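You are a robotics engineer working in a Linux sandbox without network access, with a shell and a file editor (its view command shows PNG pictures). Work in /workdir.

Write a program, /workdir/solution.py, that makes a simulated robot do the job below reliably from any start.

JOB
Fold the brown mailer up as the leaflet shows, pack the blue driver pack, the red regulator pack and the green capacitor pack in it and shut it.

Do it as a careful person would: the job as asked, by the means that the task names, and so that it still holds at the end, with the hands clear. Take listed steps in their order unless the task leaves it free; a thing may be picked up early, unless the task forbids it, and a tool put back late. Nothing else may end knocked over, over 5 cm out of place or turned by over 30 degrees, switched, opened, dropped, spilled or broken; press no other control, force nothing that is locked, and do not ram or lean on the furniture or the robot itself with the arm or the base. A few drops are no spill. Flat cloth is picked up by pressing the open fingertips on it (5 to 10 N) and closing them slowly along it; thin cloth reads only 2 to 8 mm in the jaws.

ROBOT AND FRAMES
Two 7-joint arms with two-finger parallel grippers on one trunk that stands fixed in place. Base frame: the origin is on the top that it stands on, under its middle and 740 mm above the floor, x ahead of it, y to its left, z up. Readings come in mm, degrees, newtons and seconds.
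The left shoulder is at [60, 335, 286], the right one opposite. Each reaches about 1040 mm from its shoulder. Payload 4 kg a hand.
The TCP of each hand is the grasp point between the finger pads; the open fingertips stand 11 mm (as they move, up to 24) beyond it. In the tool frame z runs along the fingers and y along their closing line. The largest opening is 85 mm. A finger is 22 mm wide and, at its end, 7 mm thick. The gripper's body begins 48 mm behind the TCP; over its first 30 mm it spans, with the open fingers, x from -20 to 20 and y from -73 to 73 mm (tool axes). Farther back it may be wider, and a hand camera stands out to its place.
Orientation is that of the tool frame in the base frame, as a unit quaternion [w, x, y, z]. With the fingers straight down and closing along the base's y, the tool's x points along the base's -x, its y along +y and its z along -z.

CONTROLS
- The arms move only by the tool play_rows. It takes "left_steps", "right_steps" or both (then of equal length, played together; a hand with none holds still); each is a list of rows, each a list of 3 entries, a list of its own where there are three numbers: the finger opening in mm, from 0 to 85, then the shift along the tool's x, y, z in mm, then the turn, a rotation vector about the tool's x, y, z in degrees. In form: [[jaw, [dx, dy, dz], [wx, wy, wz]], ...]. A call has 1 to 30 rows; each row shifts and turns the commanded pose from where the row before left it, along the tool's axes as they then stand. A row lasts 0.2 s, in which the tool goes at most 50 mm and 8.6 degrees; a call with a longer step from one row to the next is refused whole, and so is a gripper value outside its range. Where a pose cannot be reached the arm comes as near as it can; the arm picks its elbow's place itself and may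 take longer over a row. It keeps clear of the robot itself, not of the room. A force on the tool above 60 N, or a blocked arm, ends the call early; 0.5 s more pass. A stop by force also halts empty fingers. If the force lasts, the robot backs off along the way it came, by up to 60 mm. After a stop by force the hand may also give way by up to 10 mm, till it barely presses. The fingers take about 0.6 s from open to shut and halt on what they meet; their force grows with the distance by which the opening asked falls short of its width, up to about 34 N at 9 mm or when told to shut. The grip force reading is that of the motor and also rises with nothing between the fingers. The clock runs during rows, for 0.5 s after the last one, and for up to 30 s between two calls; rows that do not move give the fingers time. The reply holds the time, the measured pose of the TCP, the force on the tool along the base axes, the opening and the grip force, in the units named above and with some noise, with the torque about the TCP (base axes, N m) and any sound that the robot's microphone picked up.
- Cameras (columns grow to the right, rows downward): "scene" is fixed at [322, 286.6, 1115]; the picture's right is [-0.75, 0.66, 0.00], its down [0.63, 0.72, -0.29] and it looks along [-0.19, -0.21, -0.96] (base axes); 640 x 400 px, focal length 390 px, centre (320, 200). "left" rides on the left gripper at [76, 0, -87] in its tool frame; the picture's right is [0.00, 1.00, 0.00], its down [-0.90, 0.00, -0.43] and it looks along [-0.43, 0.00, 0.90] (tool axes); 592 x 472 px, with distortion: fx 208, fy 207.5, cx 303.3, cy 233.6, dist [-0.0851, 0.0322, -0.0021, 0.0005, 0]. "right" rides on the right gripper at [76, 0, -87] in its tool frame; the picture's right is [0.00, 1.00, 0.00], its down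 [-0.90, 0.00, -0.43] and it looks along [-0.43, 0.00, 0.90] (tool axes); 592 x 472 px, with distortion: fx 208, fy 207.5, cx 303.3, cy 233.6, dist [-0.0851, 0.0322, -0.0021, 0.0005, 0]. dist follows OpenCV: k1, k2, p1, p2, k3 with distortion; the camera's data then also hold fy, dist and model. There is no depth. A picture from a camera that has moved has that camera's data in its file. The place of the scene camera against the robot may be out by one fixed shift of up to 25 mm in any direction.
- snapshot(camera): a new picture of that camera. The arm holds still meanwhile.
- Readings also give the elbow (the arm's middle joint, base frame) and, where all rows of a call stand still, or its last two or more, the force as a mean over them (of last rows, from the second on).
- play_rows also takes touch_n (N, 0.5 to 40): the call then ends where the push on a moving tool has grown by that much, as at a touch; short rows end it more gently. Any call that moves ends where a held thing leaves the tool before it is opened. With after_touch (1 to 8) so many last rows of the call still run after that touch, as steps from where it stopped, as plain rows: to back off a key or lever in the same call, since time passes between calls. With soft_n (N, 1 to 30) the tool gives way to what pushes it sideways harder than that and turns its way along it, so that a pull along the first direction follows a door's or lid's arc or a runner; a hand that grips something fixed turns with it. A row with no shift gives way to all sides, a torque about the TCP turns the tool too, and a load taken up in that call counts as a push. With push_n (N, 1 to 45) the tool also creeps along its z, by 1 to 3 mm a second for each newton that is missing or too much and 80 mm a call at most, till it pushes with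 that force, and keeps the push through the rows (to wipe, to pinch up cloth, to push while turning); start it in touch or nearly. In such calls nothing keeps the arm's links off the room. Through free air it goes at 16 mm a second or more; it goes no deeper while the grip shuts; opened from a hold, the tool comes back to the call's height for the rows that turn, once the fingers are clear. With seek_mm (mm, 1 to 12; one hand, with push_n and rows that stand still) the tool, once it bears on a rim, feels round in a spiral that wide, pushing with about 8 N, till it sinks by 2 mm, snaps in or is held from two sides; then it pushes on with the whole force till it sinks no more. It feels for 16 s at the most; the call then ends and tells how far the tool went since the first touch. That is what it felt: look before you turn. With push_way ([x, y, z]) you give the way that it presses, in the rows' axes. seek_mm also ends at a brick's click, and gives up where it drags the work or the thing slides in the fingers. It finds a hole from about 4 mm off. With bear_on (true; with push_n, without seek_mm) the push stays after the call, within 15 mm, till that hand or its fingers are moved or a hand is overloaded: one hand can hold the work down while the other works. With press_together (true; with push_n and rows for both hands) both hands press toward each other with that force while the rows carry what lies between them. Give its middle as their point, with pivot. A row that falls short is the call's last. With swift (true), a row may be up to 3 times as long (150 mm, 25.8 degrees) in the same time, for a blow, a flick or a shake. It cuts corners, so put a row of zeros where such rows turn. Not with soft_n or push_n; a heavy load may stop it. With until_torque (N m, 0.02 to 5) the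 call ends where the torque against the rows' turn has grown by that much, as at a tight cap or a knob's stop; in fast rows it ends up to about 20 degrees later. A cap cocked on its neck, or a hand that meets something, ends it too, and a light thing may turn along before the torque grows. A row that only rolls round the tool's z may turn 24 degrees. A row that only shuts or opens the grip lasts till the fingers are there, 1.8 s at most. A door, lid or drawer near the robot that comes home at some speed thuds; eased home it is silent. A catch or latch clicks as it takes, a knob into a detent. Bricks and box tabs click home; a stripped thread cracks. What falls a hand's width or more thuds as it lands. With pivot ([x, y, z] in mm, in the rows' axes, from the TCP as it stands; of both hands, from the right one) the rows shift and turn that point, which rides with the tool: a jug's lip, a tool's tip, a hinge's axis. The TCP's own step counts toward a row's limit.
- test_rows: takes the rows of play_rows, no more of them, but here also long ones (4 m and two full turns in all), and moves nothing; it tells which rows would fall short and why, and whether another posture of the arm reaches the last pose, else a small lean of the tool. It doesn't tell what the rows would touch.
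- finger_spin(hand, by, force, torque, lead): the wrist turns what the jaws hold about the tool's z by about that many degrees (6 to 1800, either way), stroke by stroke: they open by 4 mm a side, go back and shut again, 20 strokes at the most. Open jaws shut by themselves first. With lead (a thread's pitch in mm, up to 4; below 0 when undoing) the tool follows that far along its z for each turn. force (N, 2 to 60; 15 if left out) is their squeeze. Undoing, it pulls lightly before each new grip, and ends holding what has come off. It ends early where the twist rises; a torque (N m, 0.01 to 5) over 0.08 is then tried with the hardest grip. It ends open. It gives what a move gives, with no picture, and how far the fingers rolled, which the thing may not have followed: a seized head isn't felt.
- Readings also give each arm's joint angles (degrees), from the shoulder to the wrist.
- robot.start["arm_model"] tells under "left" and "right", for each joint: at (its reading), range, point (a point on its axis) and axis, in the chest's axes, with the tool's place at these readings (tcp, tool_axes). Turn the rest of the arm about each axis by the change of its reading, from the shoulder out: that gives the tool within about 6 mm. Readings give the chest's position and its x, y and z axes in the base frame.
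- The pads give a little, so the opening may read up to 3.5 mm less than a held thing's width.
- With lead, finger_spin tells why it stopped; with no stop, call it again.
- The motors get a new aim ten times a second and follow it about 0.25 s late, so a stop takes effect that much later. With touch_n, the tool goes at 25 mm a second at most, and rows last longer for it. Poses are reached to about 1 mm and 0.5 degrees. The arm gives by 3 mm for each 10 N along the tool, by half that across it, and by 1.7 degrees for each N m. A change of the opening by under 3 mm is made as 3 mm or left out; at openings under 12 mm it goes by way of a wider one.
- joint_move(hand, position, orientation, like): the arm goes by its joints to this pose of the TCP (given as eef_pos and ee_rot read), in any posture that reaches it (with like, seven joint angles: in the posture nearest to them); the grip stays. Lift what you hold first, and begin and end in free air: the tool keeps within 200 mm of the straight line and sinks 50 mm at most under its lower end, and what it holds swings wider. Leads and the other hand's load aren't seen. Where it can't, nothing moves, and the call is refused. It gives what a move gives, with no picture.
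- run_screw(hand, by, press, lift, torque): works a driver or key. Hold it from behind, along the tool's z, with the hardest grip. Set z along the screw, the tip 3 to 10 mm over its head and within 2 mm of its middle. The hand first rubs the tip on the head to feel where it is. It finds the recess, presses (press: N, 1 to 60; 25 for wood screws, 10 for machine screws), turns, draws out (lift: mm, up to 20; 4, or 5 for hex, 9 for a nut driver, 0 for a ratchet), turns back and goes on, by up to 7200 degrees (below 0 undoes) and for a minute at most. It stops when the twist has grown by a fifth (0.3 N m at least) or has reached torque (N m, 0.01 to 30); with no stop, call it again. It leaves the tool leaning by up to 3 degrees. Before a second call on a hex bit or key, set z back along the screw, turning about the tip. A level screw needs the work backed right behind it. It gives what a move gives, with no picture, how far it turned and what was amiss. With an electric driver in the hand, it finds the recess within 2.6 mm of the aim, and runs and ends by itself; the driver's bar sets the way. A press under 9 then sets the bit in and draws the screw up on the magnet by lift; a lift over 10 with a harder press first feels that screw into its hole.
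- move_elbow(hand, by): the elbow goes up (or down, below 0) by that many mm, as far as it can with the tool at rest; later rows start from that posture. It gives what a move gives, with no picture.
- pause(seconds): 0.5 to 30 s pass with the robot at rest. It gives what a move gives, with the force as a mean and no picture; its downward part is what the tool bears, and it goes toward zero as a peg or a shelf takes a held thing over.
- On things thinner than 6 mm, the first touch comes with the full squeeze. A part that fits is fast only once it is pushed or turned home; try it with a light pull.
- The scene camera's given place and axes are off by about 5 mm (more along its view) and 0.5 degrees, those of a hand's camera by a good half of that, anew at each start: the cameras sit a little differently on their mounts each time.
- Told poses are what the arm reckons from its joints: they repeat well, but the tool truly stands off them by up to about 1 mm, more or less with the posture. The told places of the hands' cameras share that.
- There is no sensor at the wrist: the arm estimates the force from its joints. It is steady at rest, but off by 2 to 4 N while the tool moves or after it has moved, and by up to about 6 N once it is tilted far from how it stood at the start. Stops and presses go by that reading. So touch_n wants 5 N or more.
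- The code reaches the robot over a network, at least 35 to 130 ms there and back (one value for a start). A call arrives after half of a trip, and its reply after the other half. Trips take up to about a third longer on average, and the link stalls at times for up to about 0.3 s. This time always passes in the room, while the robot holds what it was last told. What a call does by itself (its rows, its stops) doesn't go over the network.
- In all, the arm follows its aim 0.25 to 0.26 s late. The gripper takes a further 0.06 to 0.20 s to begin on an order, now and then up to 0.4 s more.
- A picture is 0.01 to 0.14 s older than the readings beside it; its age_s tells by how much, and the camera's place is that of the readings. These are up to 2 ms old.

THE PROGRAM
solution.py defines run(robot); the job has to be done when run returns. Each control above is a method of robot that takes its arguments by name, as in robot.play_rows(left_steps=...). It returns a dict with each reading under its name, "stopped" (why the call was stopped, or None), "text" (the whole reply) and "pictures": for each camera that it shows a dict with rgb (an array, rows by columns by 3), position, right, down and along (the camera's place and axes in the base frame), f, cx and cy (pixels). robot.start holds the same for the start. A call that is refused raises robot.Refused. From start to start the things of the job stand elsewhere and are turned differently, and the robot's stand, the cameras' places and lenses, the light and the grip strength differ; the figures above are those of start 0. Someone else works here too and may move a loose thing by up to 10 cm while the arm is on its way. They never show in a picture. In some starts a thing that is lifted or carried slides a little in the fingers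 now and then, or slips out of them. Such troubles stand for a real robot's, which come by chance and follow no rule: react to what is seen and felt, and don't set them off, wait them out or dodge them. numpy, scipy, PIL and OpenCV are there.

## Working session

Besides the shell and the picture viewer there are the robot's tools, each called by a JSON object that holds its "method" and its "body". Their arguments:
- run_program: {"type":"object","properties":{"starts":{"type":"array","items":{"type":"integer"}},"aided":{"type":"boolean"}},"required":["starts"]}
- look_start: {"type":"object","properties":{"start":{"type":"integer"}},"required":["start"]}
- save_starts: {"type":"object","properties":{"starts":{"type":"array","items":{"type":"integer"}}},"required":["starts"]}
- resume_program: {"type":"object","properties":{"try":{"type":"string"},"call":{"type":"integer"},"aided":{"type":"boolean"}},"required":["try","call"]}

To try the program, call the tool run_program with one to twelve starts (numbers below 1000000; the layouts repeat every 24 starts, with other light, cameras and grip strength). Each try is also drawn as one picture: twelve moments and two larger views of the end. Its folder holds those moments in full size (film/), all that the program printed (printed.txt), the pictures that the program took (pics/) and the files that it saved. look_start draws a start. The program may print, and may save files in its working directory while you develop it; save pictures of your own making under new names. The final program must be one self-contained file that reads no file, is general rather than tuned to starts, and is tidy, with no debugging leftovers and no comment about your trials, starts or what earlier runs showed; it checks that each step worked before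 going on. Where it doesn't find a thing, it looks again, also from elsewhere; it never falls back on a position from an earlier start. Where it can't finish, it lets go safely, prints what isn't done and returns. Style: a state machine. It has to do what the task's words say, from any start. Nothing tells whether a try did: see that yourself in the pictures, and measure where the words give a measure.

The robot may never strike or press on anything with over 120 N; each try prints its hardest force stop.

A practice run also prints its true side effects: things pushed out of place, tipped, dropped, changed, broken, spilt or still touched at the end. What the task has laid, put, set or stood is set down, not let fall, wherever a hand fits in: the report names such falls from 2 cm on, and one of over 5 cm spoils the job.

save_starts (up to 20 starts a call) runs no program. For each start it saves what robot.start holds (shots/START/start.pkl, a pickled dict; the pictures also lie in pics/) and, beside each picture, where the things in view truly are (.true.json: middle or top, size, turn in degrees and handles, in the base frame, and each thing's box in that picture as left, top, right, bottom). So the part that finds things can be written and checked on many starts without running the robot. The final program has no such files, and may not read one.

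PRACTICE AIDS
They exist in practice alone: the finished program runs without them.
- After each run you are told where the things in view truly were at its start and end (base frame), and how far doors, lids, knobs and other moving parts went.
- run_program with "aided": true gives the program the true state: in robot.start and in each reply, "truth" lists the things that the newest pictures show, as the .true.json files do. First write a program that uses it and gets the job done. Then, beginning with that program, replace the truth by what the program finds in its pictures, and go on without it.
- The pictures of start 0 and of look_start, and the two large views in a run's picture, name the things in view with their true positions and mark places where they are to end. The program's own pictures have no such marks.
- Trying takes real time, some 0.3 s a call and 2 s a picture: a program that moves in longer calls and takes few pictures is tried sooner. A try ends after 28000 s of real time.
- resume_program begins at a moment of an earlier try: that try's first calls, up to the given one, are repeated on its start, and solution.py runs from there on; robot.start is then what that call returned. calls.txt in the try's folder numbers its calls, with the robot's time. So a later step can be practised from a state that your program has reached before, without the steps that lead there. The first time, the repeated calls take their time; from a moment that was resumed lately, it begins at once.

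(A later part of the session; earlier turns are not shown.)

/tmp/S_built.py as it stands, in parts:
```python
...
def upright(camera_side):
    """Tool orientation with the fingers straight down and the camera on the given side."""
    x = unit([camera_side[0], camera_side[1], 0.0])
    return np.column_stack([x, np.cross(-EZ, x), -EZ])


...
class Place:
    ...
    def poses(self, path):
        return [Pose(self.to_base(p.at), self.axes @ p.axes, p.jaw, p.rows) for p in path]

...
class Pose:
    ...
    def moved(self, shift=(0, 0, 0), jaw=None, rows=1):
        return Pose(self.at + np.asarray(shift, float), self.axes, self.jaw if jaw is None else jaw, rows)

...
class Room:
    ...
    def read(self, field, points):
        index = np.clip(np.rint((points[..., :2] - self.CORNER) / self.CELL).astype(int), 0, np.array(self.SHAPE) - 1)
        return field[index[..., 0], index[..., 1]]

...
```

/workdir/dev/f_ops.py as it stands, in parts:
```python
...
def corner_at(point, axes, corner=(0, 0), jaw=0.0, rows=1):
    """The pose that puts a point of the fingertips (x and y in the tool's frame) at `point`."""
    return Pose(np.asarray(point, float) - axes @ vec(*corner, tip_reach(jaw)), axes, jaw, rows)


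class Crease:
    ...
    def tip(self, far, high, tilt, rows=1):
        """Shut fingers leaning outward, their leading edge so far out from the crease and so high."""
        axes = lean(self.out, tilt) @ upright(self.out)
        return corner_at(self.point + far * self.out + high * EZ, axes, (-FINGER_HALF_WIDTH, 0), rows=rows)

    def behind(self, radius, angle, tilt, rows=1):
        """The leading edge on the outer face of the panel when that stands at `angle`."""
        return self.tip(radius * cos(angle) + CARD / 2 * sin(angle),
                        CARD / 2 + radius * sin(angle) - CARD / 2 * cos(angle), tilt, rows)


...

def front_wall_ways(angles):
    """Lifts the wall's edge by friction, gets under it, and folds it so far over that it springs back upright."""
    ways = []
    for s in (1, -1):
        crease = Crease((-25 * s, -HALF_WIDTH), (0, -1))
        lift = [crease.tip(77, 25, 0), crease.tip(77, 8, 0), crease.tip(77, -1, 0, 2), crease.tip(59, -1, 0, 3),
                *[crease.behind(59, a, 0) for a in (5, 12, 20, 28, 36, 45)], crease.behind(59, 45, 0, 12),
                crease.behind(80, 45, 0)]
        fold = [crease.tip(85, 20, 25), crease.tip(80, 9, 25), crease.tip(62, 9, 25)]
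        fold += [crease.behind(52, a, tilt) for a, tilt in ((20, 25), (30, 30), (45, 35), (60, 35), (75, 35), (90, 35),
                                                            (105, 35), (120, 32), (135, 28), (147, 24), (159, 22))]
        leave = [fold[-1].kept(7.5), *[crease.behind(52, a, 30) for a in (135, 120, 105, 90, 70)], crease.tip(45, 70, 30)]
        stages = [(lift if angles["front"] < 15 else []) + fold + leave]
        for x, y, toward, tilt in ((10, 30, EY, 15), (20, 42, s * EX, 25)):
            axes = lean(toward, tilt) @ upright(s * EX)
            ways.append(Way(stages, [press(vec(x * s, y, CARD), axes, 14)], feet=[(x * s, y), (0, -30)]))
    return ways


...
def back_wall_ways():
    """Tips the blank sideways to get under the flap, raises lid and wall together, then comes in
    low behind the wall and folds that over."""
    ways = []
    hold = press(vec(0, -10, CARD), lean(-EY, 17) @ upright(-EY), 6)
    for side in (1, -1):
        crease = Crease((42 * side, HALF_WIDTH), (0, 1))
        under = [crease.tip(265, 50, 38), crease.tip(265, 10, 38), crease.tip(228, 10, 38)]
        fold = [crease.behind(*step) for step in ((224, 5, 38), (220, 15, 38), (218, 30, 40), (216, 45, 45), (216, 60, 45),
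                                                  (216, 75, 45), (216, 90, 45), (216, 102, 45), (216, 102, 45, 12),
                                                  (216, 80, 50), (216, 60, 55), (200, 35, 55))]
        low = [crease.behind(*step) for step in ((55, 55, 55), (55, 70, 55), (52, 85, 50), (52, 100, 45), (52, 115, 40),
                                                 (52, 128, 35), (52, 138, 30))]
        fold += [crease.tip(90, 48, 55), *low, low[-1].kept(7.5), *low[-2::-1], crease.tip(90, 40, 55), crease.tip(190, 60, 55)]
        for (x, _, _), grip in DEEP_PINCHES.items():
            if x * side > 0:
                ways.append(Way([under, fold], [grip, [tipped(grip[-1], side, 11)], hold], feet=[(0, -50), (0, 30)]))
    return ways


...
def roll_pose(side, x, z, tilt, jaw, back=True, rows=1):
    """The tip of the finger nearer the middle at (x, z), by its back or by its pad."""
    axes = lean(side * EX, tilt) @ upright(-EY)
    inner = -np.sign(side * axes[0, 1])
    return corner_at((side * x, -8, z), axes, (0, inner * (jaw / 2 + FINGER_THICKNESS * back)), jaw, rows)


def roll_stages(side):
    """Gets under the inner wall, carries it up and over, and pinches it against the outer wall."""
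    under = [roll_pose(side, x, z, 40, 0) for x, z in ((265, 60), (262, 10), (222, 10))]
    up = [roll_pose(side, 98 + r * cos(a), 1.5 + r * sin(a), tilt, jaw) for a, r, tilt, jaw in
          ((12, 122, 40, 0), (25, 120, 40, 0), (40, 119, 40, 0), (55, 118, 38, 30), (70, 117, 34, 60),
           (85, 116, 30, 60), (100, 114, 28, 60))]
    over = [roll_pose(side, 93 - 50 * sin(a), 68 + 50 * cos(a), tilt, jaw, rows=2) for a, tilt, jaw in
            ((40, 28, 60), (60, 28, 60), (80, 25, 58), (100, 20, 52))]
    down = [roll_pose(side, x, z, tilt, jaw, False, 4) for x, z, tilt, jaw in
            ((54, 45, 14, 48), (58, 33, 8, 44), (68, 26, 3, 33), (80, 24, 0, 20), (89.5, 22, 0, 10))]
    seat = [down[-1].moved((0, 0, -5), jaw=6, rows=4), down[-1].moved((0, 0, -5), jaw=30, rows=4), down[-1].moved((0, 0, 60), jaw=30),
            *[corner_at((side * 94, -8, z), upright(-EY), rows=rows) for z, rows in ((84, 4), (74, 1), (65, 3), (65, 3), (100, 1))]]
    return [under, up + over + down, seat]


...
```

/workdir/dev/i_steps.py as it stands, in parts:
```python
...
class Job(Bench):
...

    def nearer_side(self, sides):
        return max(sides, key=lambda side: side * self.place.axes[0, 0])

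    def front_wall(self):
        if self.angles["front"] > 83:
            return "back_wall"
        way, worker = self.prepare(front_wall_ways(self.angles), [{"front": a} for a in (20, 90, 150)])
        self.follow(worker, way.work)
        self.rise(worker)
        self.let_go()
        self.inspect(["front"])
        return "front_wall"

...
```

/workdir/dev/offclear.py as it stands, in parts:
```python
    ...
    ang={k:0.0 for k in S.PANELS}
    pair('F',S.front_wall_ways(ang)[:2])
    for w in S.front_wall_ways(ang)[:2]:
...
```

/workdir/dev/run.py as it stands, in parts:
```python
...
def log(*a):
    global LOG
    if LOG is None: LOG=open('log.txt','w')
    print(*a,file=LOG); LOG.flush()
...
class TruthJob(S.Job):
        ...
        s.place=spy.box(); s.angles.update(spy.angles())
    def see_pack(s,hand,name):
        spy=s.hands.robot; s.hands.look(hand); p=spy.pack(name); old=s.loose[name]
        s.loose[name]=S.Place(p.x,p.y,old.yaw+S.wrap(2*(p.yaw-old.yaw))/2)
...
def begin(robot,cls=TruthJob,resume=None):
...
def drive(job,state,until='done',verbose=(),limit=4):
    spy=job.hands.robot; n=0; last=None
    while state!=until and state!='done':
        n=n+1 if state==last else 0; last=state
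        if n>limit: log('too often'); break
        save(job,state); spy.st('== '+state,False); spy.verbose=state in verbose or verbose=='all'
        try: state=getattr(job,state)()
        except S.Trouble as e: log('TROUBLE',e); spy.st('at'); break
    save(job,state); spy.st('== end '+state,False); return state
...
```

```bash
cd /workdir && cut -c1-175 $(ls -d runs/*|tail -1)/log.txt | head -24; ls -l --time-style=full-iso $(ls -d runs/*|tail -1) | awk '{print $7,$9}' | cut -c1-8,19-; cat $(ls -d runs/*|tail -1)/calls.txt | head -20 | tr '\n' ';'
```

```text
layout 11
  0.0 == survey  |339,-232,2 y74 t0| 
  1.3 play R[-204 -141 260] F[0 -0 -0] g85 |339,-232,2 y74 t0| 
  2.5 play  |339,-232,2 y74 t0| 
  2.5 == front_wall  |339,-232,2 y74 t0| 
   plan 0s: ('way 1 by right', [], [])
 19.5 play L[30 42 109] F[-0 -1 -0] g0 |339,-232,2 y74 t0| 
 21.5 play L[29 41 29] F[4 5 26] g0 |339,-232,2 y74 t0| 
 30.7 play L[29 41 29] F[4 5 25] g0 R[-25 -149 49] F[2 -1 0] g0 |339,-232,2 y74 t0| 
 37.3 play L[29 41 29] F[4 5 25] g0 R[-24 -147 60] F[0 -0 -1] g0 |338,-233,2 y74 t0| 
 43.9 play L[29 41 29] F[4 5 25] g0 R[-24 -31 39] F[-0 -1 -1] g0 |339,-233,2 y74 t0| 
 50.5 play L[28 41 29] F[3 5 25] g0 R[-24 -83 68] F[2 -0 0] g0 |339,-233,2 y74 t0| 
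 52.1 play L[28 41 29] F[3 4 25] g0 R[-24 -126 86] F[1 -1 -1] g0 |339,-233,2 y74 t0| 
 54.9 play L[28 41 29] F[3 4 25] g0 |339,-233,2 y74 t0| 
 57.5 play  |339,-232,2 y74 t0| 
 57.5 == front_wall  |339,-232,2 y74 t0| 
   plan 0s: ('way 1 by right', [], [])
 62.9 play L[30 41 110] F[-1 -0 -1] g0 |339,-232,2 y74 t0| 
 64.9 play L[30 41 29] F[6 5 25] g0 |339,-232,2 y74 t0| 
 69.5 play L[31 41 29] F[5 5 25] g0 R[-24 -146 48] F[-1 -1 1] g0 |339,-233,2 y74 t0| 
 76.1 play L[31 41 29] F[5 5 25] g0 R[-24 -145 59] F[-0 -2 1] g0 |338,-233,2 y74 t0| F=18
 82.7 play L[30 41 29] F[5 5 25] g0 R[-24 -33 45] F[1 -6 9] g0 |338,-233,2 y74 t0| F=151 fe-=-44 fe+=-44
 90.2 play L[30 41 28] F[5 5 25] g0 R[-23 -81 69] F[0 0 -0] g0 |338,-233,2 y74 t0| F=90 fe-=-26 fe+=-26
 91.8 play L[30 41 28] F[5 5 25] g0 R[-24 -124 85] F[-0 1 -0] g0 |338,-233,2 y74 t0| 
 
00:00:00 calls.txt
21:52:18 film
00:00:00 film.png
21:52:05 log.txt
21:48:09 pic_0017.3_left.pkl
21:48:40 pic_0028.6_right.pkl
21:50:05 pic_0057.5_left.pkl
21:50:06 pic_0057.5_right.pkl
21:50:13 pic_0060.7_left.pkl
21:50:32 pic_0067.3_right.pkl
21:52:04 pic_0097.2_left.pkl
21:52:05 pic_0097.2_right.pkl
21:52:05 pics
21:47:41 printed.txt
21:47:41 solution.py
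21:47:42 state_0000.0.pkl
21:47:46 state_0002.5.pkl
21:50:06 state_0057.5.pkl
21:52:05 state_0097.2.pkl
1 1.3 s play_rows;2 2.5 s play_rows;3 17.3 s joint_move;4 17.4 s snapshot;5 19.5 s play_rows;6 21.5 s play_rows;7 28.6 s joint_move;8 28.7 s snapshot;9 30.7 s play_rows;10 37.3 s play_rows;11 43.9 s play_rows;12 50.5 s play_rows;13 52.1 s play_rows;14 54.9 s play_rows;15 57.5 s play_rows;16 57.6 s snapshot;17 57.7 s snapshot;18 59.5 s joint_move;19 60.7 s joint_move;20 60.8 s snapshot;
```

```bash
cd /workdir
python3 - <<'E'
p='/workdir/dev/f_ops.py'; s=open(p).read()
s=s.replace("def front_wall_ways(angles):","def front_wall_ways(angles, floor):")
s=s.replace('''        lift = [crease.tip(77, 25, 0), crease.tip(77, 8, 0), crease.tip(77, -1, 0, 2), crease.tip(59, -1, 0, 3),
                *[crease.behind(59, a, 0) for a in (5, 12, 20, 28, 36, 45)], crease.behind(59, 45, 0, 12),
                crease.behind(80, 45, 0)]''','''        lift = [crease.tip(74, 25, 0), crease.tip(74, 8, 0), crease.tip(74, floor, 0, 2), crease.tip(74, floor, 0),
                crease.tip(58, floor, 0, 3), crease.tip(58, floor, 0, 4),
                *[crease.behind(58, a, 0) for a in (5, 12, 20, 28, 36, 45)], crease.behind(58, 45, 0, 12),
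                crease.behind(80, 45, 0)]''')
open(p,'w').write(s)
p='/workdir/dev/i_steps.py'; s=open(p).read()
s=s.replace("front_wall_ways(self.angles),","front_wall_ways(self.angles, (-1.5, 0.0, -2.5)[self.tries % 3]),")
s=s.replace('''    def nearer_side''','''    tries = 0

    def nearer_side''')
open(p,'w').write(s)
p='/workdir/dev/run.py'; s=open(p).read()
s=s.replace("n=n+1 if state==last else 0; last=state","n=n+1 if state==last else 0; last=state; job.tries=n")
open(p,'w').write(s)
E
sed -i 's/S.front_wall_ways(ang)/S.front_wall_ways(ang,-1)/g' dev/offclear.py
cat > dev/go.sh <<'E'
#!/bin/bash
# usage: go.sh 'begin args' 'drive args' [extra code]
cat > /workdir/solution.py <<F
import sys; sys.path.insert(0,'/workdir/dev')
from run import *
def run(robot):
    job,state,spy=begin(robot,$1)
    $3
    drive(job,state,$2)
F
cd /workdir && python3 -c "import solution"
E
cat > dev/steps.sh <<'E'
#!/bin/bash
# call numbers of the saved states of a run
d=$(ls -d /workdir/runs/$1*|tail -1); for f in $d/state_*.pkl; do t=${f##*_}; t=${t%.pkl}; awk -v t=$t '$2+0<=t+0.051{n=$1} END{printf "t=%s:call %s  ",t,n}' $d/calls.txt; done; echo
E
cat > dev/lg.sh <<'E'
#!/bin/bash
d=$(ls -d /workdir/runs/$1*|tail -1); cut -c1-${2:-170} $d/log.txt | awk '!/play/ || /=/'
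E
chmod +x dev/*.sh; dev/go.sh "resume='037_start11'" "verbose='all',limit=3,until='sides'"; dev/steps.sh 037
```

```text
t=0000.0:call   t=0002.5:call 2  t=0057.5:call 15  t=0097.2:call 31  
```

{"method": "resume_program", "body": {"try": "037_start11", "call": 33, "aided": true}}

```text
start 11: the program ran to its end; ended at 339 s after 64 calls; force stops 0; side effects: spares box front is still touched; picture: runs/038_start11/film.png
truly, at the start (base frame, mm): brown mailer middle [339.0, -232.0, 2.0], turned 74.0 degrees; blue driver pack middle [101.0, -596.0, 11.0], turned -9.0 degrees; brown mailer inside top [335.0, -231.0, 3.0], turned 74.0 degrees; red regulator pack middle [211.0, 110.0, 11.0], turned -47.0 degrees; green capacitor pack middle [168.0, -468.0, 11.0], turned 17.0 degrees; brown mailer right front ear middle [459.0, -139.0, 2.0], turned to -0.0 degrees (shut 90.0, open 0.0); brown mailer left front ear middle [394.0, -373.0, 2.0], turned to -0.0 degrees (shut 90.0, open 0.0); brown mailer left inner wall middle [284.0, -429.0, 2.0], turned to 0.0 degrees (shut 90.0, open 0.0); brown mailer right inner wall middle [394.0, -34.0, 2.0], turned to 0.0 degrees (shut 90.0, open 0.0); brown mailer right wall top middle [384.0, -69.0, 2.0], turned to 0.0 degrees (shut 90.0, open 0.0); brown mailer left wall top middle [294.0, -394.0, 2.0], turned to 0.0 degrees (shut 90.0, open 0.0); brown mailer right outer wall middle [374.0, -104.0, 2.0], turned to -0.0 degrees (shut 90.0, open 0.0); brown mailer left outer wall middle [304.0, -359.0, 2.0], turned to -0.0 degrees (shut 90.0, open 0.0); brown mailer front wall middle [428.0, -256.0, 2.0], turned to 0.0 degrees (shut 90.0, open 0.0); brown mailer left back ear middle [219.0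, -324.0, 2.0], turned to 0.0 degrees (shut 90.0, open 0.0); brown mailer right back ear middle [284.0, -90.0, 2.0], turned to 0.0 degrees (shut 90.0, open 0.0)
truly, at the end (base frame, mm): brown mailer middle [398.0, -240.0, 2.0], turned -85.0 degrees; blue driver pack middle [101.0, -596.0, 11.0], turned -9.0 degrees; brown mailer inside top [402.0, -240.0, 3.0], turned -85.0 degrees; red regulator pack middle [211.0, 110.0, 11.0], turned -47.0 degrees; green capacitor pack middle [168.0, -468.0, 11.0], turned 17.0 degrees; brown mailer front wall middle [339.0, -246.0, 35.0], turned to 88.4 degrees (shut 90.0, open 0.0); brown mailer right front ear middle [374.0, -338.0, 35.0], turned to 89.6 degrees (shut 90.0, open 0.0); brown mailer right outer wall middle [411.0, -372.0, 2.0], turned to 0.1 degrees (shut 90.0, open 0.0); brown mailer right back ear middle [461.0, -332.0, 43.0], turned to 85.1 degrees (shut 90.0, open 0.0); brown mailer left front ear middle [356.0, -148.0, 34.0], turned to 88.4 degrees (shut 90.0, open 0.0); brown mailer back wall middle [475.0, -233.0, 30.0], turned to 58.4 degrees (shut 90.0, open 0.0); brown mailer right wall top middle [414.0, -408.0, 2.0], turned to -0.0 degrees (shut 90.0, open 0.0); brown mailer left back ear middle [442.0, -140.0, 43.0], turned to 88.0 degrees (shut 90.0, open 0.0); brown mailer right inner wall middle [418.0, -444.0, 2.0], turned to -0.0 degrees (shut 90.0, open 0.0); brown mailer left outer wall middle [386.0, -109.0, 2.0], turned to 0.1 degrees (shut 90.0, open 0.0); brown mailer lid middle [532.0, -227.0, 99.0], turned to -13.1 degrees (shut 90.0, open 0.0)
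truly, parts that move: brown mailer right front ear turns from 90 (shut) to 0 (open) degrees: -0 at the start, -43.9 to 155.6 on the way, 89.6 at the end; brown mailer left front ear turns from 90 (shut) to 0 (open) degrees: -0 at the start, -43.9 to 153.8 on the way, 88.4 at the end; brown mailer left inner wall turns from 90 (shut) to 0 (open) degrees: 0 at the start, 0 to 0.8 on the way, 0.7 at the end; brown mailer right inner wall turns from 90 (shut) to 0 (open) degrees: 0 at the start, 0 to 0 on the way, -0 at the end; brown mailer right wall top turns from 90 (shut) to 0 (open) degrees: 0 at the start, 0 to 0 on the way, -0 at the end; brown mailer left wall top turns from 90 (shut) to 0 (open) degrees: 0 at the start, 0 to 1.5 on the way, 0.7 at the end; brown mailer right outer wall turns from 90 (shut) to 0 (open) degrees: -0 at the start, -0 to 0.3 on the way, 0.1 at the end; brown mailer left outer wall turns from 90 (shut) to 0 (open) degrees: -0 at the start, -0 to 7.3 on the way, 0.1 at the end
```

```bash
cd /workdir; dev/lg.sh 038; dev/steps.sh 038
```

```text
resume /workdir/runs/037_start11/state_0097.2.pkl 97.5
 97.5 == front_wall  |339,-232,2 y74 t0| F=90 fe-=-26 fe+=-26
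 97.5 == back_wall  |339,-232,2 y74 t0| F=90 fe-=-26 fe+=-26
   plan 11s: ('way 1 by left', [(['right'], '(359.0, -272.0, -1.0 deg)')], [])
123.1 play R[52 -60 37] F[-1 -2 1] g3 |339,-232,2 y74 t0| F=88
134.0 play R[44 -60 66] F[1 -2 0] g3 |357,-274,23 y-1 t10| F=89 be-=4 o-=7 t-=2
139.9 play L[43 313 26] F[2 8 11] g0 R[53 -60 37] F[-0 0 3] g3 |359,-274,5 y0 t3| F=91 B=1 L=1
143.5 play L[43 313 26] F[2 8 11] g0 |360,-274,4 y-1 t3| F=90 be-=1 w-=1
151.5 play L[43 313 26] F[2 8 11] g0 R[-1 -18 109] F[2 -0 1] g0 |360,-274,4 y-1 t3| o-=0
153.4 play L[43 313 26] F[2 8 11] g0 R[-0 -18 28] F[-1 -1 18] g0 |360,-274,2 y-1 t0| B=4 L=3
160.1 play L[41 40 222] F[0 3 -1] g0 R[-0 -18 28] F[-1 -1 18] g0 |360,-274,2 y-1 t0| B=95 L=9 T=3
166.9 play L[43 44 60] F[-0 10 10] g0 R[-0 -19 28] F[0 -2 16] g0 |360,-281,2 y-3 t0| B=123 L=-28
173.5 play L[43 44 60] F[0 9 9] g0 R[-0 -19 28] F[0 -2 16] g0 |360,-281,2 y-3 t0| L=-29
178.3 play L[42 276 65] F[2 -3 -0] g0 R[-0 -19 28] F[0 -1 17] g0 |360,-281,2 y-3 t0| B=66 L=-13 T=1 t-=1
184.7 == back_wall  |360,-281,2 y-3 t0| F=89 B=66 L=-13 T=1 fe-=-26 be-=1 t-=1 w-=1 fe+=-26
184.7 == ears  |360,-281,2 y-3 t0| F=89 B=66 L=-13 T=1 fe-=-26 be-=1 t-=1 w-=1 fe+=-26
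   plan 17s: ('way 0 by right', [(['right'], '(360.0, -241.0, -55.5 deg)')], [])
212.4 play R[54 -59 36] F[-0 -0 -0] g3 |360,-281,2 y-3 t0| F=88
215.4 play R[-17 -39 36] F[1 -2 -1] g3 |360,-241,2 y-55 t0| B=61
230.5 play L[-79 -63 106] F[-0 -0 1] g45 |361,-241,2 y-55 t0| i-=1
237.5 play L[-53 -60 36] F[-1 1 -0] g3 R[193 103 145] F[1 2 -0] g0 |360,-241,2 y-55 t0| B=60
244.1 play L[-53 -60 36] F[-1 1 -1] g3 R[73 39 50] F[2 1 -1] g0 |360,-241,2 y-55 t0| B=58 be+=149
248.8 play L[-53 -60 36] F[-2 0 -0] g3 R[174 13 113] F[-1 2 1] g0 |360,-241,2 y-55 t0| B=57 be+=85
257.0 play L[-53 -60 36] F[-1 -0 -0] g3 R[73 -33 63] F[1 2 0] g0 |360,-242,2 y-55 t0| B=58 fe+=156
261.4 play L[-53 -60 36] F[-0 0 -0] g3 R[147 -23 132] F[-1 1 -2] g0 |360,-241,2 y-55 t0| fe+=90
263.2 == ears  |360,-241,2 y-55 t0| F=89 B=59 L=-13 T=1 fe-=-26 be-=1 t-=1 i-=1 w-=1 fe+=90 be+=85
   plan 14s: ('way 2 by left', [(['left'], '(400.0, -241.0, -85.0 deg)')], [])
317.9 play L[-73 44 51] F[-3 -1 0] g0 R[38 -60 35] F[0 2 1] g3 |399,-241,2 y-85 t0| be-=153
323.2 play L[-174 19 116] F[1 1 -1] g0 R[38 -60 35] F[-1 1 0] g3 |398,-240,2 y-85 t0| B=58 be-=88
332.4 play L[-72 -32 63] F[-0 2 -1] g0 R[38 -60 35] F[0 -1 -2] g3 |398,-240,2 y-84 t0| B=58 fe-=154
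336.8 play L[-147 -21 131] F[0 -0 -1] g0 R[38 -60 35] F[-0 1 -0] g3 |398,-240,2 y-85 t0| fe-=88
338.6 == ears  |398,-240,2 y-85 t0| F=88 B=58 L=-13 T=1 fe-=88 be-=88 t-=1 i-=1 w-=1 fe+=90 be+=85
338.6 == end sides  |398,-240,2 y-85 t0| F=88 B=58 L=-13 T=1 fe-=88 be-=88 t-=1 i-=1 w-=1 fe+=90 be+=85
t=0097.5:call 33  t=0184.7:call 55  t=0263.2:call 77  t=0338.6:call 96  
```

```bash
cd /workdir
python3 - <<'E'
p='/workdir/dev/f_ops.py'; s=open(p).read()
s=s.replace("crease.tip(265, 10, 38), crease.tip(228, 10, 38)]","crease.tip(265, 15, 38), crease.tip(228, 15, 38)]").replace("side, 11)], hold]","side, 12)], hold]").replace("upright(-EY), 6)","upright(-EY), 11)")
open(p,'w').write(s)
p='/workdir/dev/run.py'; s=open(p).read()
s=s.replace('''    def see_pack(s,hand,name):''','''    fine=lambda s,path:0
    def follow(s,hand,path,*a):
        n=s.fine(path)
        if not n: return super().follow(hand,path,*a)
        if len(path)>n: super().follow(hand,path[:-n],*a)
        for p in path[-n:]: s.hands.go(hand,s.place.poses([p]),*(a or (15,)))
    def see_pack(s,hand,name):''')
open(p,'w').write(s)
E
dev/go.sh "resume='038_start11'" "verbose='all',limit=0" "TruthJob.fine=lambda s,p: 8 if len(p) in(8,16) else 0"
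```

```text
(no output)
```

{"method": "resume_program", "body": {"try": "038_start11", "call": 96, "aided": true}}

```text
start 11: the program ran to its end; ended at 432 s after 35 calls; force stops 0; side effects: none; picture: runs/039_start11/film.png
truly, at the start (base frame, mm): brown mailer middle [339.0, -232.0, 2.0], turned 74.0 degrees; blue driver pack middle [101.0, -596.0, 11.0], turned -9.0 degrees; brown mailer inside top [335.0, -231.0, 3.0], turned 74.0 degrees; red regulator pack middle [211.0, 110.0, 11.0], turned -47.0 degrees; green capacitor pack middle [168.0, -468.0, 11.0], turned 17.0 degrees; brown mailer right front ear middle [459.0, -139.0, 2.0], turned to -0.0 degrees (shut 90.0, open 0.0); brown mailer left front ear middle [394.0, -373.0, 2.0], turned to -0.0 degrees (shut 90.0, open 0.0); brown mailer left inner wall middle [284.0, -429.0, 2.0], turned to 0.0 degrees (shut 90.0, open 0.0); brown mailer right inner wall middle [394.0, -34.0, 2.0], turned to 0.0 degrees (shut 90.0, open 0.0); brown mailer right wall top middle [384.0, -69.0, 2.0], turned to 0.0 degrees (shut 90.0, open 0.0); brown mailer left wall top middle [294.0, -394.0, 2.0], turned to 0.0 degrees (shut 90.0, open 0.0); brown mailer right outer wall middle [374.0, -104.0, 2.0], turned to -0.0 degrees (shut 90.0, open 0.0); brown mailer left outer wall middle [304.0, -359.0, 2.0], turned to -0.0 degrees (shut 90.0, open 0.0); brown mailer front wall middle [428.0, -256.0, 2.0], turned to 0.0 degrees (shut 90.0, open 0.0); brown mailer left back ear middle [219.0, -324.0, 2.0], turned to 0.0 degrees (shut 90.0, open 0.0); brown mailer right back ear middle [284.0, -90.0, 2.0], turned to 0.0 degrees (shut 90.0, open 0.0)
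truly, at the end (base frame, mm): brown mailer middle [398.0, -259.0, 2.0], turned -82.0 degrees; blue driver pack middle [101.0, -596.0, 11.0], turned -9.0 degrees; brown mailer inside top [402.0, -259.0, 3.0], turned -82.0 degrees; red regulator pack middle [211.0, 110.0, 11.0], turned -47.0 degrees; green capacitor pack middle [168.0, -468.0, 11.0], turned 17.0 degrees; brown mailer right inner wall middle [415.0, -370.0, 77.0], turned to 41.7 degrees (shut 90.0, open 0.0); brown mailer tuck flap middle [571.0, -234.0, 178.0], turned to 0.9 degrees (shut 90.0, open 0.0); brown mailer right lid wing middle [535.0, -352.0, 108.0], turned to 0.0 degrees (shut 90.0, open 0.0); brown mailer left lid wing middle [502.0, -131.0, 109.0], turned to 1.0 degrees (shut 90.0, open 0.0); brown mailer lid middle [519.0, -242.0, 108.0], turned to -13.1 degrees (shut 90.0, open 0.0); brown mailer right wall top middle [419.0, -399.0, 56.0], turned to 56.5 degrees (shut 90.0, open 0.0); brown mailer right back ear middle [460.0, -348.0, 42.0], turned to 85.3 degrees (shut 90.0, open 0.0); brown mailer left front ear middle [351.0, -170.0, 35.0], turned to 88.2 degrees (shut 90.0, open 0.0); brown mailer left back ear middle [432.0, -158.0, 42.0], turned to 88.1 degrees (shut 90.0, open 0.0); brown mailer right front ear middle [379.0, -358.0, 35.0], turned to 89.4 degrees (shut 90.0, open 0.0); brown mailer right outer wall middle [416.0, -378.0, 27.0], turned to 49.7 degrees (shut 90.0, open 0.0)
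truly, parts that move: brown mailer right front ear turns from 90 (shut) to 0 (open) degrees: -0 at the start, -25.7 to 155.6 on the way, 89.4 at the end; brown mailer left front ear turns from 90 (shut) to 0 (open) degrees: -0 at the start, -25.7 to 153.8 on the way, 88.2 at the end; brown mailer left inner wall turns from 90 (shut) to 0 (open) degrees: 0 at the start, 0 to 0.8 on the way, 0.7 at the end; brown mailer right inner wall turns from 90 (shut) to 0 (open) degrees: 0 at the start, 0 to 75.9 on the way, 41.7 at the end; brown mailer right wall top turns from 90 (shut) to 0 (open) degrees: 0 at the start, -0.1 to 98.6 on the way, 56.5 at the end; brown mailer left wall top turns from 90 (shut) to 0 (open) degrees: 0 at the start, 0 to 1.5 on the way, 0.6 at the end; brown mailer right outer wall turns from 90 (shut) to 0 (open) degrees: -0 at the start, -0 to 90.4 on the way, 49.7 at the end; brown mailer left outer wall turns from 90 (shut) to 0 (open) degrees: -0 at the start, -0 to 7.3 on the way, 0.5 at the end
```

```bash
cd /workdir; cut -c1-190 runs/039*/log.txt; dev/steps.sh 039
```

```text
resume /workdir/runs/038_start11/state_0338.6.pkl 338.6
338.6 == sides  |398,-240,2 y-85 t0| F=88 B=58 L=-13 T=1 fe-=88 be-=88 t-=1 i-=1 w-=1 fe+=90 be+=85
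   plan 11s: ('way 1 by right', [(['right'], '(398.0, -260.0, -85.0 deg)')], [])
350.9 play R[57 -63 35] F[-1 1 -1] g3 |397,-259,2 y-85 t0| 
354.5 play  |397,-259,2 y-85 t0| 
373.3 play L[-95 50 141] F[-1 -0 -0] g40 |397,-259,2 y-85 t0| 
377.9 play L[-96 15 51] F[-2 -1 2] g3 |398,-259,2 y-84 t0| B=91
394.2 play L[-103 15 51] F[0 -0 2] g3 |397,-257,14 y-83 t7| be-=90 o-=7
396.6 play L[-103 15 51] F[-0 -1 3] g3 R[286 -8 74] F[1 3 1] g0 |397,-257,14 y-83 t7| 
398.8 play L[-103 15 51] F[-0 -1 3] g3 R[243 -8 23] F[1 1 -1] g0 |397,-257,14 y-83 t7| 
400.1 play L[-97 14 51] F[-5 -1 4] g3 R[243 -8 23] F[2 1 -1] g0 |397,-257,2 y-83 t0| o-=1 o+=8 t+=4 i+=4
404.3 play L[-97 15 51] F[-3 -1 4] g3 R[103 -8 105] F[2 1 1] g60 |395,-256,2 y-84 t0| be-=91 be+=90 o+=90 t+=28 i+=13
405.3 play L[-97 15 51] F[-3 -0 4] g3 R[92 -8 92] F[2 2 2] g60 |395,-256,2 y-84 t0| t+=50
406.3 play L[-97 15 51] F[-3 -0 4] g3 R[84 -8 79] F[0 2 2] g58 |395,-256,2 y-84 t0| t+=75 i+=11
407.4 play L[-97 15 51] F[-3 -0 4] g3 R[82 -7 67] F[0 1 2] g53 |395,-256,2 y-84 t0| t+=95
408.8 play L[-97 15 51] F[-3 -1 4] g3 R[82 -7 60] F[1 2 4] g49 |395,-256,2 y-84 t0| o+=90 t+=99 i+=23
410.1 play L[-97 15 51] F[-3 -0 4] g3 R[81 -7 52] F[-1 1 3] g44 |395,-256,2 y-84 t0| i+=38
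411.5 play L[-96 15 51] F[-3 -0 4] g3 R[85 -7 48] F[-2 1 3] g34 |395,-257,2 y-84 t0| i+=54
412.9 play L[-96 14 51] F[-2 -0 3] g3 R[88 -7 48] F[-5 2 3] g23 |396,-258,2 y-83 t0| t+=98 i+=64
415.0 play L[-94 13 51] F[1 -0 3] g3 R[91 -7 49] F[-6 -0 9] g21 |396,-260,2 y-83 t0| be-=89 t+=90 i+=75 tab[73.1  3.4]
416.4 play L[-94 13 51] F[1 -0 3] g3 R[91 -7 49] F[-7 -2 22] g21 |396,-260,2 y-83 t0| i+=76 tab[73.4  3.3]
418.5 play L[-95 14 51] F[0 -1 3] g3 R[91 -7 49] F[-1 0 0] g31 |396,-260,2 y-83 t0| o+=89 t+=86 i+=73 tab[67.2  6. ]
420.1 play L[-96 14 51] F[-0 -1 3] g3 R[95 -8 106] F[0 1 1] g30 |398,-260,2 y-82 t0| be-=88 be+=88 o+=60 t+=60 i+=43
421.6 play L[-96 14 51] F[-0 -1 3] g3 R[93 -7 107] F[1 0 1] g0 |398,-260,2 y-82 t0| o+=52 i+=44
422.4 play L[-96 14 51] F[-0 -1 3] g3 R[94 -8 98] F[0 -0 2] g0 |398,-260,2 y-82 t0| o+=50 t+=66 i+=48
423.6 play L[-96 14 51] F[-0 -1 3] g3 R[94 -7 93] F[-2 -1 14] g0 |398,-260,2 y-82 t0| o+=50 t+=68 i+=50
424.9 play L[-96 14 51] F[0 -1 3] g3 R[94 -7 93] F[-1 -1 14] g0 |398,-260,2 y-82 t0| 
426.1 play L[-96 14 51] F[-0 -1 3] g3 R[93 -8 124] F[0 2 1] g0 |398,-260,2 y-82 t0| t+=56 i+=42
427.6 play L[-96 14 51] F[-0 -1 3] g3 |398,-259,2 y-82 t0| 
431.5 play  |398,-259,2 y-82 t0| be+=85
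too often
431.5 == end sides  |398,-259,2 y-82 t0| F=88 B=91 L=-13 T=1 fe-=88 be-=88 i-=1 w-=1 fe+=89 be+=85 o+=50 t+=56 i+=42
t=0338.6:call 96  t=0431.5:call 128  
```

```bash
cd /workdir
python3 - <<'E'
p='/workdir/dev/f_ops.py'; s=open(p).read()
a=s.index("    down = [roll_pose(side, x, z, tilt, jaw, False, 4)"); b=s.index("    return [under, up + over + down, seat]")
s=s[:a]+'''    down = [roll_pose(side, x, z, tilt, jaw, False, 3) for x, z, tilt, jaw in
            ((52, 45, 14, 50), (51, 31, 8, 51), (60, 18, 3, 41), (72, 11, 0, 28), (82, 10, 0, 18))]
    shut = corner_at((side * 94.5, -8, 10), upright(-EY), rows=5)
    seat = [shut, shut.moved(jaw=6, rows=6), shut.moved((0, 0, -6), 6, 4), shut.moved((0, 0, -2), 26, 4), shut.moved((0, 0, 74), 26),
            *[shut.moved((0, 0, z - 10), rows=rows) for z, rows in ((84, 4), (74, 1), (65, 3), (65, 3), (100, 1))]]
'''+s[b:]
open(p,'w').write(s)
E
dev/go.sh "resume='038_start11'" "verbose='all',limit=0" "TruthJob.fine=lambda s,p: {10:10,16:4}.get(len(p),0)"
```

```text
(no output)
```

{"method": "resume_program", "body": {"try": "038_start11", "call": 96, "aided": true}}

```text
start 11: the program ran to its end; ended at 420 s after 32 calls; force stops 0; side effects: none; picture: runs/040_start11/film.png
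truly, at the start (base frame, mm): brown mailer middle [339.0, -232.0, 2.0], turned 74.0 degrees; blue driver pack middle [101.0, -596.0, 11.0], turned -9.0 degrees; brown mailer inside top [335.0, -231.0, 3.0], turned 74.0 degrees; red regulator pack middle [211.0, 110.0, 11.0], turned -47.0 degrees; green capacitor pack middle [168.0, -468.0, 11.0], turned 17.0 degrees; brown mailer right front ear middle [459.0, -139.0, 2.0], turned to -0.0 degrees (shut 90.0, open 0.0); brown mailer left front ear middle [394.0, -373.0, 2.0], turned to -0.0 degrees (shut 90.0, open 0.0); brown mailer left inner wall middle [284.0, -429.0, 2.0], turned to 0.0 degrees (shut 90.0, open 0.0); brown mailer right inner wall middle [394.0, -34.0, 2.0], turned to 0.0 degrees (shut 90.0, open 0.0); brown mailer right wall top middle [384.0, -69.0, 2.0], turned to 0.0 degrees (shut 90.0, open 0.0); brown mailer left wall top middle [294.0, -394.0, 2.0], turned to 0.0 degrees (shut 90.0, open 0.0); brown mailer right outer wall middle [374.0, -104.0, 2.0], turned to -0.0 degrees (shut 90.0, open 0.0); brown mailer left outer wall middle [304.0, -359.0, 2.0], turned to -0.0 degrees (shut 90.0, open 0.0); brown mailer front wall middle [428.0, -256.0, 2.0], turned to 0.0 degrees (shut 90.0, open 0.0); brown mailer left back ear middle [219.0, -324.0, 2.0], turned to 0.0 degrees (shut 90.0, open 0.0); brown mailer right back ear middle [284.0, -90.0, 2.0], turned to 0.0 degrees (shut 90.0, open 0.0)
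truly, at the end (base frame, mm): brown mailer middle [401.0, -241.0, 2.0], turned -83.0 degrees; blue driver pack middle [101.0, -596.0, 11.0], turned -9.0 degrees; brown mailer inside top [405.0, -241.0, 3.0], turned -83.0 degrees; red regulator pack middle [211.0, 110.0, 11.0], turned -47.0 degrees; green capacitor pack middle [168.0, -468.0, 11.0], turned 17.0 degrees; brown mailer tuck flap middle [490.0, -230.0, 210.0], turned to 0.9 degrees (shut 90.0, open 0.0); brown mailer left lid wing middle [457.0, -121.0, 125.0], turned to 1.0 degrees (shut 90.0, open 0.0); brown mailer right lid wing middle [486.0, -343.0, 125.0], turned to 0.0 degrees (shut 90.0, open 0.0); brown mailer lid middle [471.0, -232.0, 125.0], turned to -13.1 degrees (shut 90.0, open 0.0); brown mailer right wall top middle [413.0, -336.0, 69.0], turned to 80.5 degrees (shut 90.0, open 0.0); brown mailer right inner wall middle [412.0, -332.0, 37.0], turned to 98.8 degrees (shut 90.0, open 0.0); brown mailer right outer wall middle [413.0, -339.0, 35.0], turned to 89.7 degrees (shut 90.0, open 0.0); brown mailer left front ear middle [356.0, -150.0, 34.0], turned to 88.2 degrees (shut 90.0, open 0.0); brown mailer right front ear middle [379.0, -340.0, 34.0], turned to 89.5 degrees (shut 90.0, open 0.0); brown mailer left back ear middle [421.0, -142.0, 34.0], turned to 88.2 degrees (shut 90.0, open 0.0); brown mailer front wall middle [341.0, -249.0, 35.0], turned to 88.4 degrees (shut 90.0, open 0.0)
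truly, parts that move: brown mailer right front ear turns from 90 (shut) to 0 (open) degrees: -0 at the start, -0 to 90 on the way, 89.5 at the end; brown mailer left front ear turns from 90 (shut) to 0 (open) degrees: -0 at the start, -0 to 88.4 on the way, 88.2 at the end; brown mailer left inner wall turns from 90 (shut) to 0 (open) degrees: 0 at the start, 0 to 0.7 on the way, 0.7 at the end; brown mailer right inner wall turns from 90 (shut) to 0 (open) degrees: 0 at the start, 0 to 108.5 on the way, 98.8 at the end; brown mailer right wall top turns from 90 (shut) to 0 (open) degrees: 0 at the start, 0 to 99.5 on the way, 80.5 at the end; brown mailer left wall top turns from 90 (shut) to 0 (open) degrees: 0 at the start, 0 to 0.7 on the way, 0.6 at the end; brown mailer right outer wall turns from 90 (shut) to 0 (open) degrees: -0 at the start, -0 to 90.4 on the way, 89.7 at the end; brown mailer left outer wall turns from 90 (shut) to 0 (open) degrees: -0 at the start, -0 to 6.9 on the way, 0.5 at the end
```

```bash
cd /workdir; cut -c1-190 runs/040*/log.txt | tail -n +12 | sed 's/L\[[^]]*\] F\[[^]]*\] g3 //'; dev/steps.sh 040
```

```text
395.8 play R[79 -6 49] F[-0 2 2] g50 |401,-241,2 y-83 t0| i+=32
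396.9 play R[81 -6 40] F[-0 2 1] g42 |401,-241,2 y-83 t0| i+=47
398.6 play R[86 -6 35] F[1 1 1] g31 |401,-242,2 y-83 t0| o+=90 t+=98 i+=61
399.8 play R[90 -6 36] F[-1 0 3] g23 |401,-242,2 y-83 t0| t+=84 i+=82 tab[75.5  3.3]
401.6 play R[94 -6 37] F[-1 1 7] g9 |401,-240,2 y-83 t0| t+=72 i+=108 tab[91.6  2.7]
403.9 play R[95 -7 36] F[3 0 0] g9 |401,-241,2 y-83 t0| 
   >>405 heard: click, click
405.3 play R[95 -6 33] F[1 -2 14] g9 |401,-241,2 y-83 t0| t+=80 i+=100 tab[91.5  1.7]
406.6 play R[94 -7 32] F[-0 0 0] g26 |400,-241,2 y-83 t0| i+=99 tab[90.3  1.7]
408.5 play R[95 -7 109] F[0 1 1] g26 |400,-241,2 y-83 t0| 
410.3 play R[95 -7 109] F[0 1 1] g0 |401,-241,2 y-83 t0| 
411.1 play R[95 -7 98] F[-2 1 1] g0 |401,-241,2 y-83 t0| 
412.3 play R[95 -6 94] F[-1 -3 14] g0 |401,-241,2 y-83 t0| 
413.5 play R[95 -6 94] F[-1 -3 14] g0 |401,-241,2 y-83 t0| 
414.7 play R[95 -7 125] F[-0 -0 0] g0 |401,-241,2 y-83 t0| 
416.3 play |401,-241,2 y-83 t0| 
420.1 play  |401,-241,2 y-83 t0| be-=88
too often
420.1 == end sides  |401,-241,2 y-83 t0| F=88 B=90 L=-13 T=1 fe-=88 be-=88 i-=1 w-=1 fe+=90 be+=90 o+=90 t+=80 i+=99 tab[90.3  1.7]
t=0338.6:call 96  t=0420.1:call 125  
```

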